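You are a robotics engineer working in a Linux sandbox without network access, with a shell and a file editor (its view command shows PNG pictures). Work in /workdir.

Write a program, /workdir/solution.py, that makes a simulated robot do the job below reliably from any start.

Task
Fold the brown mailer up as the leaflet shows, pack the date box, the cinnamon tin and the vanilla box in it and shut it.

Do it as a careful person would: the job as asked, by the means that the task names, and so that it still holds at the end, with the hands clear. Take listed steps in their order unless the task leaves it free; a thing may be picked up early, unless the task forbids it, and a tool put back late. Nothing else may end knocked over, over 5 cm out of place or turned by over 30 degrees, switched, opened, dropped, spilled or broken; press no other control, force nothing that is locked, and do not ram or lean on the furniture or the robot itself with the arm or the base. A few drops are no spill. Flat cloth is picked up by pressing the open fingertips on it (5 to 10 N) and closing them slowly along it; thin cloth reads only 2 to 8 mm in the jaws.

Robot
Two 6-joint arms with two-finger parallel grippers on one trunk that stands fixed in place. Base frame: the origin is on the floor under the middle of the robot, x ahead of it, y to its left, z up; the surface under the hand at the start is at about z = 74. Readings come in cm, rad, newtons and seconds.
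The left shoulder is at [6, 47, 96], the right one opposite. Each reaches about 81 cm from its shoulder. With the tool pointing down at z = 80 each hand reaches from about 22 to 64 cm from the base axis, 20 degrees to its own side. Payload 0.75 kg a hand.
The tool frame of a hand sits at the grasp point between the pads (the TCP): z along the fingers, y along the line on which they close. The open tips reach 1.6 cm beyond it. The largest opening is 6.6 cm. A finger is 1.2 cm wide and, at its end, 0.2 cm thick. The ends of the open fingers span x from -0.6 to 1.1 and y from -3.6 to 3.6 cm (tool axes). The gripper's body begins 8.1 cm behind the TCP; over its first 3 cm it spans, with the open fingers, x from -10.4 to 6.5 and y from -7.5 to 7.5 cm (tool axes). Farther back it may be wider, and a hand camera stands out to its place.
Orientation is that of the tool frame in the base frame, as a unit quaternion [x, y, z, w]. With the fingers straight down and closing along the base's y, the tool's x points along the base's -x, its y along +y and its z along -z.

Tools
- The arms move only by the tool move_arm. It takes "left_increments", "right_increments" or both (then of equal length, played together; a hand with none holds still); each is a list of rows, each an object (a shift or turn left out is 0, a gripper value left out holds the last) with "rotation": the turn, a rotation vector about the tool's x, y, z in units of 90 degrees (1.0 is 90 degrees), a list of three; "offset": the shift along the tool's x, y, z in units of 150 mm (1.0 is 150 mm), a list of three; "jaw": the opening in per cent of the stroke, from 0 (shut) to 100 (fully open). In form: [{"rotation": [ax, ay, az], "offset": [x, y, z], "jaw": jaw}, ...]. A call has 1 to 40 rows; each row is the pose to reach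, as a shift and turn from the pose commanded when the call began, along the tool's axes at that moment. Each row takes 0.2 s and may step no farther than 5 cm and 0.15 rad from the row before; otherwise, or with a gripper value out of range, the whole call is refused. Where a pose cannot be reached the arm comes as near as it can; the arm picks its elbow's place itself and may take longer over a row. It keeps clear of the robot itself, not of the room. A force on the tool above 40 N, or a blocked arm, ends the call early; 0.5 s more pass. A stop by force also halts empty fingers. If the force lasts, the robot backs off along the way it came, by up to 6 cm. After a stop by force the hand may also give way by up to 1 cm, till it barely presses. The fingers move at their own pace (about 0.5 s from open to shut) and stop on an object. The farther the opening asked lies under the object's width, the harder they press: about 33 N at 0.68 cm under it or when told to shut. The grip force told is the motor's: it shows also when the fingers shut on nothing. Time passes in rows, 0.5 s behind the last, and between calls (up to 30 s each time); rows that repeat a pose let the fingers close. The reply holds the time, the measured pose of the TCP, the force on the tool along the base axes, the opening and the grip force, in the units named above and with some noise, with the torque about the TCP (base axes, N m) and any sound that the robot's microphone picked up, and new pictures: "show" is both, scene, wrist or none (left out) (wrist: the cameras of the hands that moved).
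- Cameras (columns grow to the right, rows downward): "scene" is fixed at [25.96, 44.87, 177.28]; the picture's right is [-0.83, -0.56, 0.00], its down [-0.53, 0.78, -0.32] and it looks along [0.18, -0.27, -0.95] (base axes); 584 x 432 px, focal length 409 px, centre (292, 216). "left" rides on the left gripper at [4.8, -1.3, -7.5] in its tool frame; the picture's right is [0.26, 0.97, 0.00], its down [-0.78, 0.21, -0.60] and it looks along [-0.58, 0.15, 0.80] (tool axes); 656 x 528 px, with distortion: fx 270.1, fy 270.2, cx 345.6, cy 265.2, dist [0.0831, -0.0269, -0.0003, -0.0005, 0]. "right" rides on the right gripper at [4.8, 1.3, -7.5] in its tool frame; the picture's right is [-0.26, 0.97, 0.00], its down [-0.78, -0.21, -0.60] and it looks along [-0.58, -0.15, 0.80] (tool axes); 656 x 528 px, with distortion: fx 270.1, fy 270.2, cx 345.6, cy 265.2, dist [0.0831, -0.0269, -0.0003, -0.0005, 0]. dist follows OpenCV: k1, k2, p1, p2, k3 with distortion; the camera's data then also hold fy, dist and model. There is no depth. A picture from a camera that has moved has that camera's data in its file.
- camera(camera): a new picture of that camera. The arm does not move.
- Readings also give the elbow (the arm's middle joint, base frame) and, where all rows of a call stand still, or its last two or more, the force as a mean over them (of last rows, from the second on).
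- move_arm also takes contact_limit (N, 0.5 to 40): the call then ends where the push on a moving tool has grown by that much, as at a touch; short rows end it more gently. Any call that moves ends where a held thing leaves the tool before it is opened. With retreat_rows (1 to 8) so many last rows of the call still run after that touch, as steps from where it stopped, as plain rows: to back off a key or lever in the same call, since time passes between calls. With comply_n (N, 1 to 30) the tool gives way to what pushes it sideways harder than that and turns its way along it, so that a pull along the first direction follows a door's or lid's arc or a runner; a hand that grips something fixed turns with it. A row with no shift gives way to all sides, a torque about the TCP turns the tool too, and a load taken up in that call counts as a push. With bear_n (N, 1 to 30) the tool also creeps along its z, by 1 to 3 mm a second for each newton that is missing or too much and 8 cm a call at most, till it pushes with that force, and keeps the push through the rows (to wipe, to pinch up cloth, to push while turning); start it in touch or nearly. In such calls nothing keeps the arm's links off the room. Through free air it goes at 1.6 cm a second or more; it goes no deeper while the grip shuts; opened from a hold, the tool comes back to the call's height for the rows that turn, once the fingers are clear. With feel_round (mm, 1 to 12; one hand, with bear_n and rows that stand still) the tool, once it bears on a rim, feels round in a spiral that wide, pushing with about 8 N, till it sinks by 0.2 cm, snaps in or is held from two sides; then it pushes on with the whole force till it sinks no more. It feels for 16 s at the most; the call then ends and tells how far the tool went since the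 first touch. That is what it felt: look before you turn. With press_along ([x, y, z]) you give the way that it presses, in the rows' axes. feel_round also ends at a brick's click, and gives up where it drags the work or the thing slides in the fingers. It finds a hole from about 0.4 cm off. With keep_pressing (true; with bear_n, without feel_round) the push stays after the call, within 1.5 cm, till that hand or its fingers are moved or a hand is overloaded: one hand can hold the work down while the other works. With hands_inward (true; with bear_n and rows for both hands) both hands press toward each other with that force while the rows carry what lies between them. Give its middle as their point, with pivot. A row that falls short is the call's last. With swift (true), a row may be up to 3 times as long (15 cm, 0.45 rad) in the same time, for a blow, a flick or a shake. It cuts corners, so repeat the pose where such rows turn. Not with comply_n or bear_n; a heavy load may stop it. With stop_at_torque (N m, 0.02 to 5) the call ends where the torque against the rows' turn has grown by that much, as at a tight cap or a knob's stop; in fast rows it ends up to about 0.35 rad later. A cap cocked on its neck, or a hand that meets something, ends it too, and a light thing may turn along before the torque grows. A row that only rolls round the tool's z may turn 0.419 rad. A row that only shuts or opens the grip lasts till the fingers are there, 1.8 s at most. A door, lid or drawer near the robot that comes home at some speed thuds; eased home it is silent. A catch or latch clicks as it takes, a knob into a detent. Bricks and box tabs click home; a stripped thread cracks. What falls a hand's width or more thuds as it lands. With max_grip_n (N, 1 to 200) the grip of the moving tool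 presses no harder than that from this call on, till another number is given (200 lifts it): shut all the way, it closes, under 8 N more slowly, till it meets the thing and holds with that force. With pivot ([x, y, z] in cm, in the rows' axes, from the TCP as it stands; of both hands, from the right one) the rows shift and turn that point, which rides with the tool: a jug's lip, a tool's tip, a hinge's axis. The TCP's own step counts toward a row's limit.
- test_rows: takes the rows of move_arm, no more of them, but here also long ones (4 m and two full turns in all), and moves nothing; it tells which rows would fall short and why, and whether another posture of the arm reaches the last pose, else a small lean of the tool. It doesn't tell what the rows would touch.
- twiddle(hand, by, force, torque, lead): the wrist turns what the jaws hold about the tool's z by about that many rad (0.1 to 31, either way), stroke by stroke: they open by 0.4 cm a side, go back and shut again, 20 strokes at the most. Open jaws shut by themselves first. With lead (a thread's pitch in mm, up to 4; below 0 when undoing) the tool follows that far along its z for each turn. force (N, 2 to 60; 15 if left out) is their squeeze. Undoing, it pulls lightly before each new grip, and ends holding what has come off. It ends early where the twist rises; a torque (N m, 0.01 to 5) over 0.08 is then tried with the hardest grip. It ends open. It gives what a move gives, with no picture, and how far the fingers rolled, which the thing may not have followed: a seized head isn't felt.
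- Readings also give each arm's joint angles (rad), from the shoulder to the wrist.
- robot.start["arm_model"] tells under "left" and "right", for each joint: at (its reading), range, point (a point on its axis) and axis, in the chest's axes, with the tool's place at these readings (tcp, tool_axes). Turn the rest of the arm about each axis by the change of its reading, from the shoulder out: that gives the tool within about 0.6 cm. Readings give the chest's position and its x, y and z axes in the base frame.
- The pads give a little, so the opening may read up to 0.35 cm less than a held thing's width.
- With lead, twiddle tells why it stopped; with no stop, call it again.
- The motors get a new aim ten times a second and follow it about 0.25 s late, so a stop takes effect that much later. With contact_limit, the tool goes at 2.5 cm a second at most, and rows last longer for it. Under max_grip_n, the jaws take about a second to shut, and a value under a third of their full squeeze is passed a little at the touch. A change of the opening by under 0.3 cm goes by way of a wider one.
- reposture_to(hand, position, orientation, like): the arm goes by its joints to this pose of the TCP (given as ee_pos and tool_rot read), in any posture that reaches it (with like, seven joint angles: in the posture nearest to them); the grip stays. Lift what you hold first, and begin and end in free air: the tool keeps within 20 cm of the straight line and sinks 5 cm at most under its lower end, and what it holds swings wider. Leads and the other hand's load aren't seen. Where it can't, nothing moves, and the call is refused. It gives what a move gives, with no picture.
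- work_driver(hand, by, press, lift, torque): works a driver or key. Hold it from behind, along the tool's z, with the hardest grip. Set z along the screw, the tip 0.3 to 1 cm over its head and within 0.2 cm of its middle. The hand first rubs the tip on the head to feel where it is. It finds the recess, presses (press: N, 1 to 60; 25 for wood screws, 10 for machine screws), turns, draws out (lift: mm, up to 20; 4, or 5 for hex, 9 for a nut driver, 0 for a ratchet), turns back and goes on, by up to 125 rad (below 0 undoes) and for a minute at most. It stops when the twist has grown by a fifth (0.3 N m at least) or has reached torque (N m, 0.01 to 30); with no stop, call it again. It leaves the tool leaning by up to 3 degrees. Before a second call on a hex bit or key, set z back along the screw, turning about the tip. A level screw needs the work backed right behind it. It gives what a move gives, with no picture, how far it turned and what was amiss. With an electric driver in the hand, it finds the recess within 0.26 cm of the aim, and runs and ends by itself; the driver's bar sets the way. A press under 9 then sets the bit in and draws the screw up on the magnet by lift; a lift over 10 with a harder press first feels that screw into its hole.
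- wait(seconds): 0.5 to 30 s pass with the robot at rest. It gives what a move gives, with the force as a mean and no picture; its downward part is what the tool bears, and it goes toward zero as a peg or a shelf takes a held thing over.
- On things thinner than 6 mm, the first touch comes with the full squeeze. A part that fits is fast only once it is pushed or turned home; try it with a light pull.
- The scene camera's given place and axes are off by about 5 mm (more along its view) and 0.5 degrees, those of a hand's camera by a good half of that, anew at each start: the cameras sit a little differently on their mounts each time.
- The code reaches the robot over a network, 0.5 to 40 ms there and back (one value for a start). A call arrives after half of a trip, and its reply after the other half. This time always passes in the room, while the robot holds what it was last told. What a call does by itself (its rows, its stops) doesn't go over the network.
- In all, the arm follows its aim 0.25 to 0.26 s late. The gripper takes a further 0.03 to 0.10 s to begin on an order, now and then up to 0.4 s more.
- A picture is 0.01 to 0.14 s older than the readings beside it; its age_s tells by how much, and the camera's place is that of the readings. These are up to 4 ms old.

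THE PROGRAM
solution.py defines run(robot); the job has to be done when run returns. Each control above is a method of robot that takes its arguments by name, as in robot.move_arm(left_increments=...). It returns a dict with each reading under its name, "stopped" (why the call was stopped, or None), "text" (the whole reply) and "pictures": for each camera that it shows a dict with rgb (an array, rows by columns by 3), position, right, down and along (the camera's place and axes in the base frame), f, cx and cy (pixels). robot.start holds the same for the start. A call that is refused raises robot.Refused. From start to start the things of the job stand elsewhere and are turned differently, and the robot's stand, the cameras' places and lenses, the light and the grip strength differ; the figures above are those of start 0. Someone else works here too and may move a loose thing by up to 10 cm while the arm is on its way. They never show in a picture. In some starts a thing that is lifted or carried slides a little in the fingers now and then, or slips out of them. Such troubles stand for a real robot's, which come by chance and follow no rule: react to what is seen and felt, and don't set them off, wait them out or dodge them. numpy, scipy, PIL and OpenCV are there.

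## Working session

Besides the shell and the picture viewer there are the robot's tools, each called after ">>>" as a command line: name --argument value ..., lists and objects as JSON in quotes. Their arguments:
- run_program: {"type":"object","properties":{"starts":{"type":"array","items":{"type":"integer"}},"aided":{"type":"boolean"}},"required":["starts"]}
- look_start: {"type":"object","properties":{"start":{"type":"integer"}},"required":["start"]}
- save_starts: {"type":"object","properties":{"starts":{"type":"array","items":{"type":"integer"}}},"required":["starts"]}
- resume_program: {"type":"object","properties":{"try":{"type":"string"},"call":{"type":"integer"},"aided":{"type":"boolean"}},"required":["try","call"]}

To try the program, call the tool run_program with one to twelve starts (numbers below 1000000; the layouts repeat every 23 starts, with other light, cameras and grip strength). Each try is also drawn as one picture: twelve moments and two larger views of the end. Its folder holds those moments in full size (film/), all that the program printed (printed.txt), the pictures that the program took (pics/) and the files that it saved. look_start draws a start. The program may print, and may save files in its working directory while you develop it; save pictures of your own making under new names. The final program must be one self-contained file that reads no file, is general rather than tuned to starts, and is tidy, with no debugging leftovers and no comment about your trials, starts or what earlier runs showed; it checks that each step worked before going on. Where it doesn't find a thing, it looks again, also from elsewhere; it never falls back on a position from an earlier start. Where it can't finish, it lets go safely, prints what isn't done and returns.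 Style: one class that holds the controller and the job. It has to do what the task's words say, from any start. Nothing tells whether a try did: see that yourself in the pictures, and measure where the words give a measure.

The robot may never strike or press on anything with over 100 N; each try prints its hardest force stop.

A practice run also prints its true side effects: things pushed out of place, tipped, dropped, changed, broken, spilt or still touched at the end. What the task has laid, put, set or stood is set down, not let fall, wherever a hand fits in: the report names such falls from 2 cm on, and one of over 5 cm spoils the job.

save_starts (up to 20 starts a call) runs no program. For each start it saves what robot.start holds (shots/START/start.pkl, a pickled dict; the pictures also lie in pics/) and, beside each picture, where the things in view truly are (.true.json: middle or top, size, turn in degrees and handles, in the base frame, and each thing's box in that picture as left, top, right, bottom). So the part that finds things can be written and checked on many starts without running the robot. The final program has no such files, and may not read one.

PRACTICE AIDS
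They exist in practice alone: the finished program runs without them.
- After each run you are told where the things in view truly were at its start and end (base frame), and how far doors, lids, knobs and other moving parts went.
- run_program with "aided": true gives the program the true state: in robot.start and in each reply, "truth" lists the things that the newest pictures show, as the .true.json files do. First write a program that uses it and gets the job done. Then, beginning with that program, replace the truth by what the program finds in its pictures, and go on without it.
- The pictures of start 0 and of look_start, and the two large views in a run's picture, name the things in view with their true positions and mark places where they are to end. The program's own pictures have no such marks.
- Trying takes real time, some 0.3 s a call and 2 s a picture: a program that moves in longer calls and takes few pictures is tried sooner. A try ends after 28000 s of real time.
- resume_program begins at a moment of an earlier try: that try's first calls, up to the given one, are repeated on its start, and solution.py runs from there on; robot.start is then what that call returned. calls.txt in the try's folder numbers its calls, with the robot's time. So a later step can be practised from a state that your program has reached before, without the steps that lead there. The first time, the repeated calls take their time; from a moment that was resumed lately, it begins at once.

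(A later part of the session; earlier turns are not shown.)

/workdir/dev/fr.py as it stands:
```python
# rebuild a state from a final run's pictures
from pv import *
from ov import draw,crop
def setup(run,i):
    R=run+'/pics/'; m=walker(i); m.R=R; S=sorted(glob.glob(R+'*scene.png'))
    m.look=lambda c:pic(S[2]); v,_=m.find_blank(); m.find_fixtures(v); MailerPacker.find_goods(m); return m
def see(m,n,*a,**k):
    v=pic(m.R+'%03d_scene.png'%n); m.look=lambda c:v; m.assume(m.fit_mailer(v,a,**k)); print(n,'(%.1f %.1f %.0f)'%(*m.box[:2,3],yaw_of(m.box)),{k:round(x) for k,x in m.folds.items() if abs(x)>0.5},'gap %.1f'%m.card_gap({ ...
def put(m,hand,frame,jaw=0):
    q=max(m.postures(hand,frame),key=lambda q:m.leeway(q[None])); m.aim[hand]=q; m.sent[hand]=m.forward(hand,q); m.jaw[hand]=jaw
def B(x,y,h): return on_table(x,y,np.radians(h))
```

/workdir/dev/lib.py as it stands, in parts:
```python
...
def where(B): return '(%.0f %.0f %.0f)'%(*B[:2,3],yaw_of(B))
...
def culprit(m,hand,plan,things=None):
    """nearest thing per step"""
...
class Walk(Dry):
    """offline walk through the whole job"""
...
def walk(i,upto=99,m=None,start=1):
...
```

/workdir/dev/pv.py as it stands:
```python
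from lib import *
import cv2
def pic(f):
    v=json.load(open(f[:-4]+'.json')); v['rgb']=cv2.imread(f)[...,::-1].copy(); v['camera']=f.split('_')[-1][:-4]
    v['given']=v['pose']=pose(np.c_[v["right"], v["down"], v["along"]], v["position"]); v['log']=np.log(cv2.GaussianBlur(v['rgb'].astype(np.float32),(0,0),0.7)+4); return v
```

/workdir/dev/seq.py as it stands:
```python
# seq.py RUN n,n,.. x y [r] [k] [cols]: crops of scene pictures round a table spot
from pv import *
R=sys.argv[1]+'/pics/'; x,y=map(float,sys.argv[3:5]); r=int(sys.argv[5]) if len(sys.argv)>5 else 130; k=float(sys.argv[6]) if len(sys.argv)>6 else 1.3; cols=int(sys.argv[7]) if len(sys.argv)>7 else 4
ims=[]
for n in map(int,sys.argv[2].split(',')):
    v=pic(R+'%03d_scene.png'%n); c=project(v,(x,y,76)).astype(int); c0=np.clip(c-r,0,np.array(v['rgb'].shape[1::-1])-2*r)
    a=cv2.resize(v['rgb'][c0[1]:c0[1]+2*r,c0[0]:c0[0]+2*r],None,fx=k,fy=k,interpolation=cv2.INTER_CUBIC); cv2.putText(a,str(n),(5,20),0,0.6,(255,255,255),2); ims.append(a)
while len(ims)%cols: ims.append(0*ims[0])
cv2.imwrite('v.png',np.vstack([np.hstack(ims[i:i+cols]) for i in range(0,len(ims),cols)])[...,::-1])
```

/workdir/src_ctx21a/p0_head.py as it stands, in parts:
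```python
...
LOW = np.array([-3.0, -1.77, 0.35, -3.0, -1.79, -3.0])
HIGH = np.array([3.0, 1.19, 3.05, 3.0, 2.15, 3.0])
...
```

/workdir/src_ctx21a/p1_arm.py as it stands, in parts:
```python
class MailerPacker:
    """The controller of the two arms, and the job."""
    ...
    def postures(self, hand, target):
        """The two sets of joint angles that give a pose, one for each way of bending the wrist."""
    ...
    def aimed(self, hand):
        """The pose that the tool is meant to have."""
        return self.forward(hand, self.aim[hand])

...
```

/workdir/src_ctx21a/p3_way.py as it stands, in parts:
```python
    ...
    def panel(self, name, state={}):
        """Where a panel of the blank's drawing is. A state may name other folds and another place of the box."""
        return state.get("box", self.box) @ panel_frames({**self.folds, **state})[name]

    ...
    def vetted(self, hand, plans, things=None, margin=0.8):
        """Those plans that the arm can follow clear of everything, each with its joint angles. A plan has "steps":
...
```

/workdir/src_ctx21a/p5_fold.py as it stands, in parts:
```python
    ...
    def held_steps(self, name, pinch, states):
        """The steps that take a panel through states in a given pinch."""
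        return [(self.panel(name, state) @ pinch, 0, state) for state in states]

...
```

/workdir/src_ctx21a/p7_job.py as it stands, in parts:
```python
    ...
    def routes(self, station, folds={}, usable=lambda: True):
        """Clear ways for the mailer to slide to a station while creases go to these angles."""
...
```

View /workdir/dev/v_ends.png

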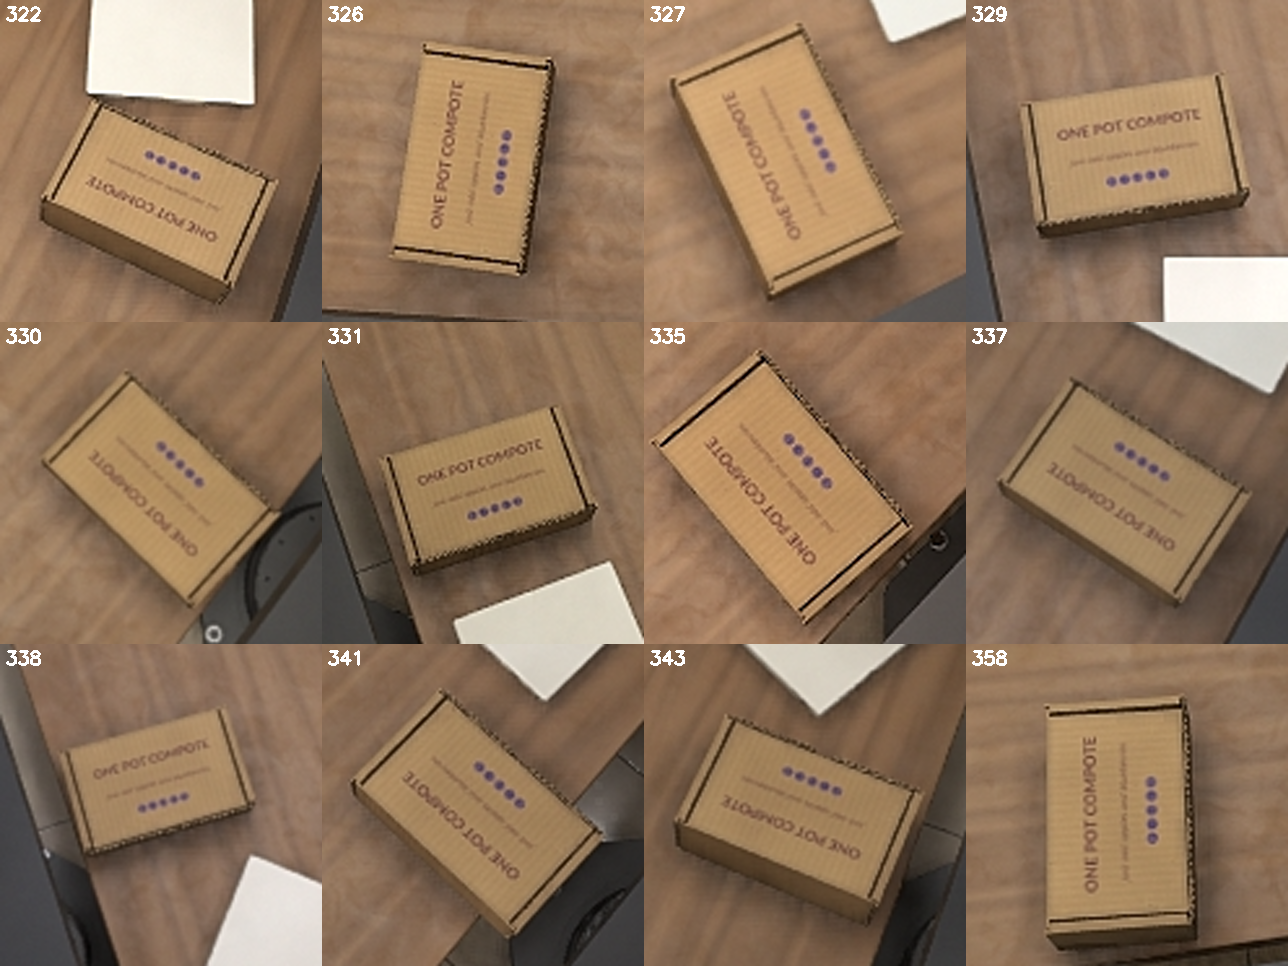

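```bash
cd /workdir/dev && cat > tv.py <<'E'
import cv2,numpy as np
L=[(335,'422_scene'),(335,'426_right'),(335,'442_scene'),(335,'446_right'),(335,'460_scene'),(335,'477_right'),(335,'528_right'),(327,'417_right'),(327,'445_right'),(331,'446_right'),(331,'460_scene'),(331,'464_right'),(341,'395_scene'),(341,'399_right'),(341,'412_scene'),(341,'416_right')]
ims=[]
for s,n in L:
    a=cv2.resize(cv2.imread(f'../runs/090_start{s}/pics/{n}.png'),(380,290),interpolation=cv2.INTER_AREA); cv2.putText(a,f'{s} {n}',(5,20),0,0.6,(0,255,255),2); ims.append(a)
cv2.imwrite('v.png',np.vstack([np.hstack(ims[i:i+4]) for i in range(0,16,4)]))
E
python3 tv.py
```

```text
(no output)
```

View /workdir/dev/v.png

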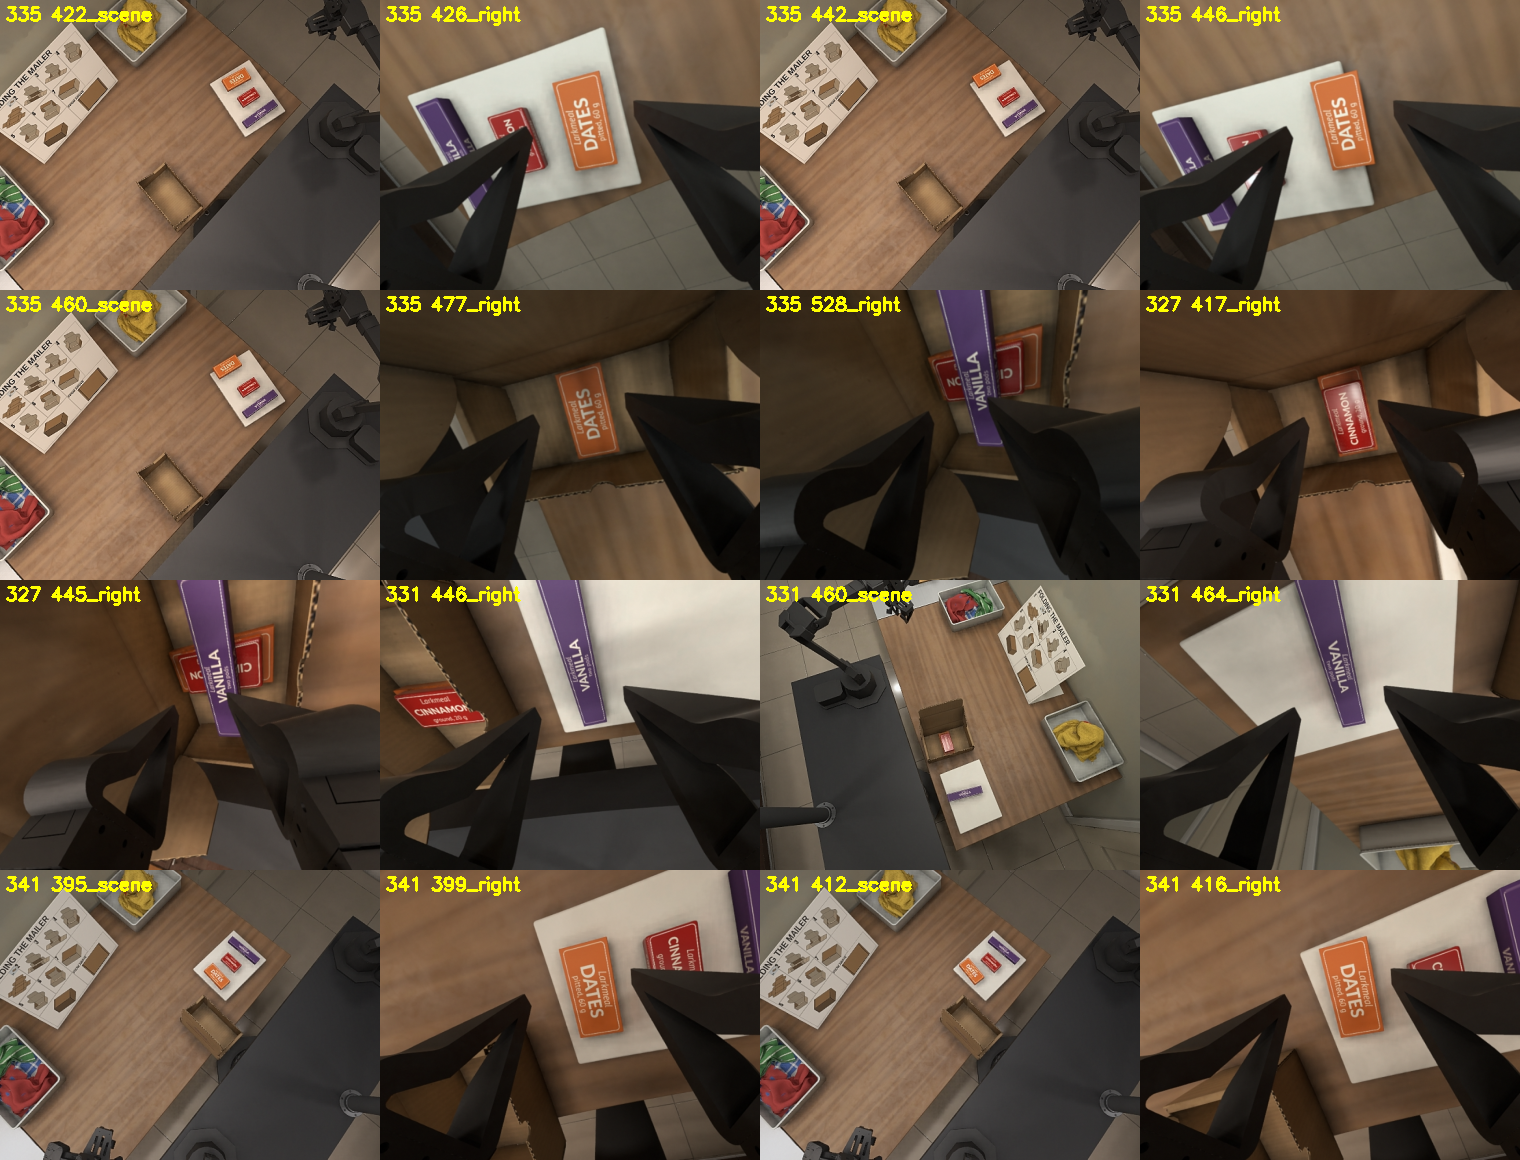

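```bash
cd /workdir/dev && OMP_NUM_THREADS=1 python3 seq.py ../runs/090_start330 108,124,143,157,163,175,184,186,200,213,220,238 40 24 130 1.3; cat > t330.py <<'E'
from fr import *
m=setup('../runs/090_start330',8); print(where(m.box)); walk(8,3,m)
E
OMP_NUM_THREADS=1 python3 t330.py; cd ..; cmp solution.py dev/final_090.py && cmp solution.py runs/090_start330/solution.py && echo same; grep -nE "open\(|pickle|truth|imwrite|np\.save|np\.load" solution.py; grep -n "print(" solution.py
```

```text
(33 17 -89)
 8 (33 17 -89) | (36 23 -100) 1s | (38 23 -90) 2s
same
2155:        print(f"Trouble in getting {goal}: {trouble}")
2181:            print("Not done:", ", ".join(goal for goal, _ in stages))
2183:            print("The mailer is folded, packed and shut.")
```

View /workdir/dev/v.png

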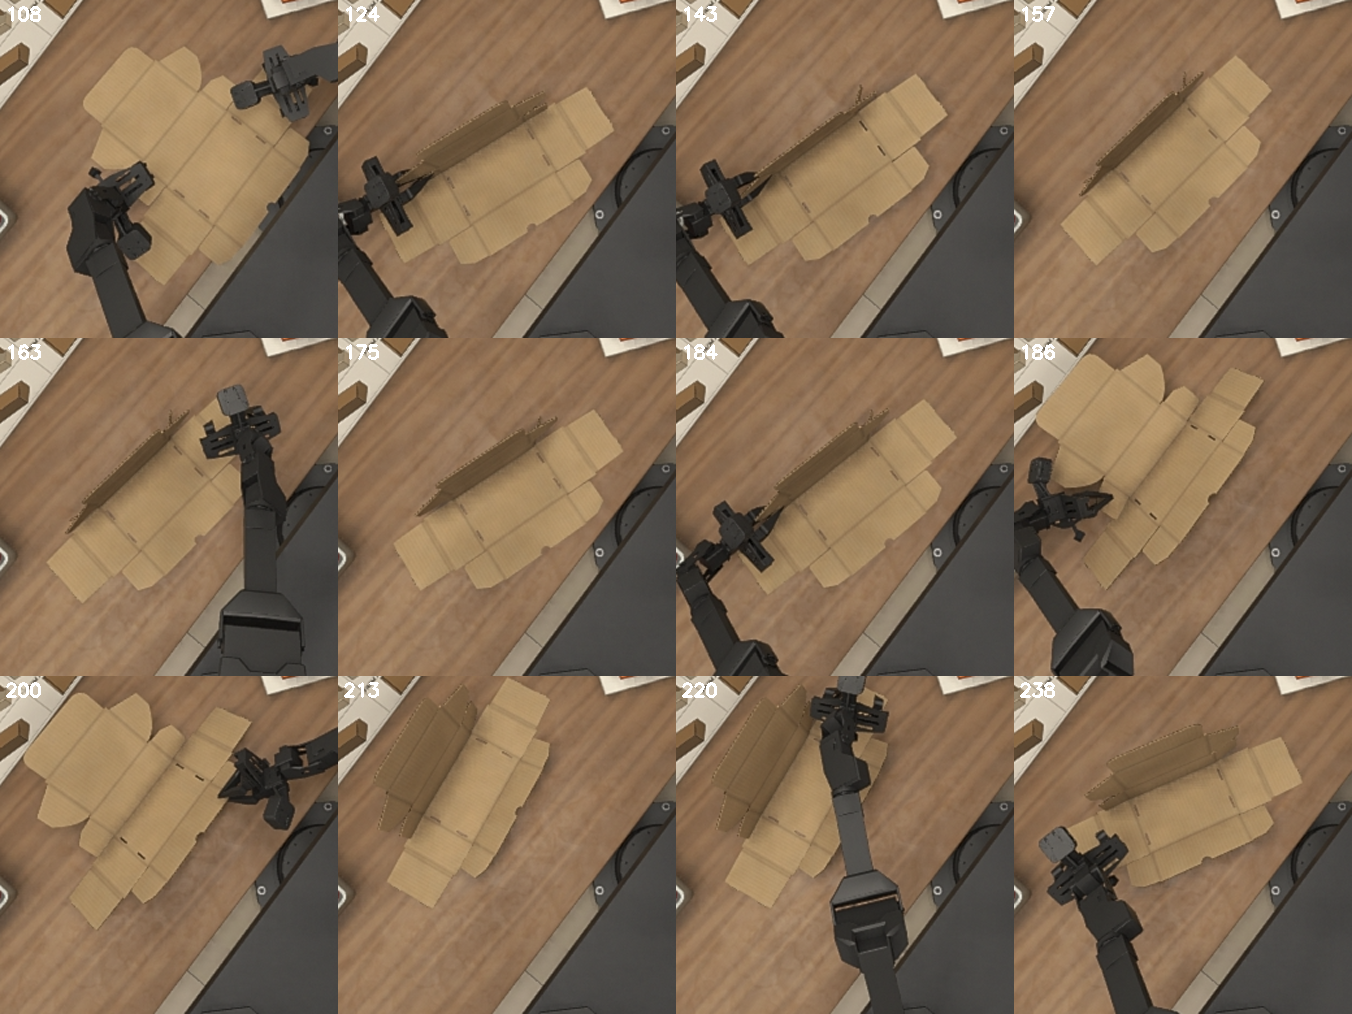

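```bash
cd /workdir/dev && grep -n "def observe(" -A22 ../src/p4_track.py; grep -n "def fit_mailer" -A3 ../src/p4_track.py; cat > t330.py <<'E'
from fr import *
m=setup('../runs/090_start330',8)
pics=iter([124,143]); oo=Walk.observe; new=MailerPacker.carry
def ob(s,*a,**k):
    if a==('back',) and k: see(s,next(pics),*a,**k)
    else: oo(s,*a,**k)
Walk.observe=ob
def carry(self,hand,station,folds={},usable=lambda:True):
    name=self.held[hand]; pinch=np.linalg.inv(self.panel(name))@self.aimed(hand)
    def suits():
        arm=self.postures(hand,self.panel(name)@pinch)[0][:3]
        return np.minimum(arm-LOW[:3],HIGH[:3]-arm).min()>0.05 and usable()
    mk=lambda:({"steps":self.held_steps(name,pinch,states),"from":self.aim[hand],"avoid":[],"touch":[name,"floor","lid","flap"]} for states in self.routes(station,folds,suits))
    plan=next(self.vetted(hand,mk(),margin=0.3),None); print(station,'old',plan and where(plan['steps'][-1][2]['box']))
    for p in itertools.islice(mk(),2): print('   ',culprit(self,hand,p))
    new(self,hand,station,folds,usable); print(' new',where(self.box))
Walk.carry=carry
walk(8,2,m)
E
OMP_NUM_THREADS=1 timeout 500 python3 t330.py
```

```text
119:    def observe(self, *creases, tilts=(0, 0)):
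120-        """Looks how the mailer stands. A pinched panel is mostly hidden, but it lies between the pads."""
121-        self.worked.update(creases)
122-        self.assume(self.fit_mailer(self.look("scene"), creases, tilts))
123-        for hand, name in self.held.items():
124-            if not self.fixed(name):
125-                *closing, normal = self.panel(name)[:3, :3].T @ self.here(hand)[:3, 1]
126-                self.folds[name] -= np.degrees(np.arctan(np.dot(closing, PANELS[name][2]) / normal))
127-
128-    def observe_side(self, side):
129-        """Looks whether a side that has been rolled stands in the mailer, or how far it has sprung open. The shadow
130-        at a locked wall's foot looks much like the edge of a loose one, so the locked wall is given a lead."""
131-        view = self.look("scene")
132-        cues, seen = self.cues(view), self.fit_mailer(view)
133-
134-        def state(outer, curl):
135-            return {**seen, **dict(zip(side_creases(side), (outer, 0.45 * curl, 0.55 * curl)))}
136-
137-        def score(angles):
138-            return self.likeness(view, cues, seen["box"], state(*angles)) + 40 * (angles[1] > 165)
139-
140-        sprung = itertools.product(range(39, 64, 3), range(0, 121, 6))
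141-        standing = itertools.product((87, 90, 93), range(132, 187, 6))
49:    def fit_mailer(self, view, creases=(), tilts=(0, 0)):
50-        """The mailer's state as a view has it. The named creases may stand at any angle, and the back wall may have
51-        given a little. A mailer that no hand holds may have been moved; one that is held may be tilted about u and v
52-        by some such degrees. A wide search can go astray, so a narrow one has to do no better."""
(41, 26.5, -109) old (41 26 -109)
    lee 0.27 back 1.9 | back 1.9 | back 1.9 | back 1.9 | back 1.9 | Lwing 1.8 | Lwing 1.7 | things 1.1
    lee 0.26 back 1.9 | back 1.9 | back 1.9 | back 1.9 | back 1.9 | things 1.7 | things 1.6 | things 1.1
 new (41 25 -109)
124 (41.2 25.2 -109) {'back': 87} gap 5.7
143 (42.3 25.1 -104) {'back': 94, 'right back ear': -40} gap 6.0
(35.5, 23, -100) old (36 23 -100)
    lee 0.28 Lwing -0.1 | Lwing -0.1 | Lwing -0.0 | Lwing -0.0 | Lwing -0.0 | Lwing -0.0 | Lwing 0.0 | Lwing 0.0
    lee 0.24 Lwing -0.1 | Lwing -0.1 | Lwing -0.0 | Lwing -0.0 | Lwing -0.0 | Lwing -0.0 | Lwing 0.0 | Lwing 0.0
 new (36 23 -100)
 8 (33 17 -89) | (36 23 -100) 2s
```

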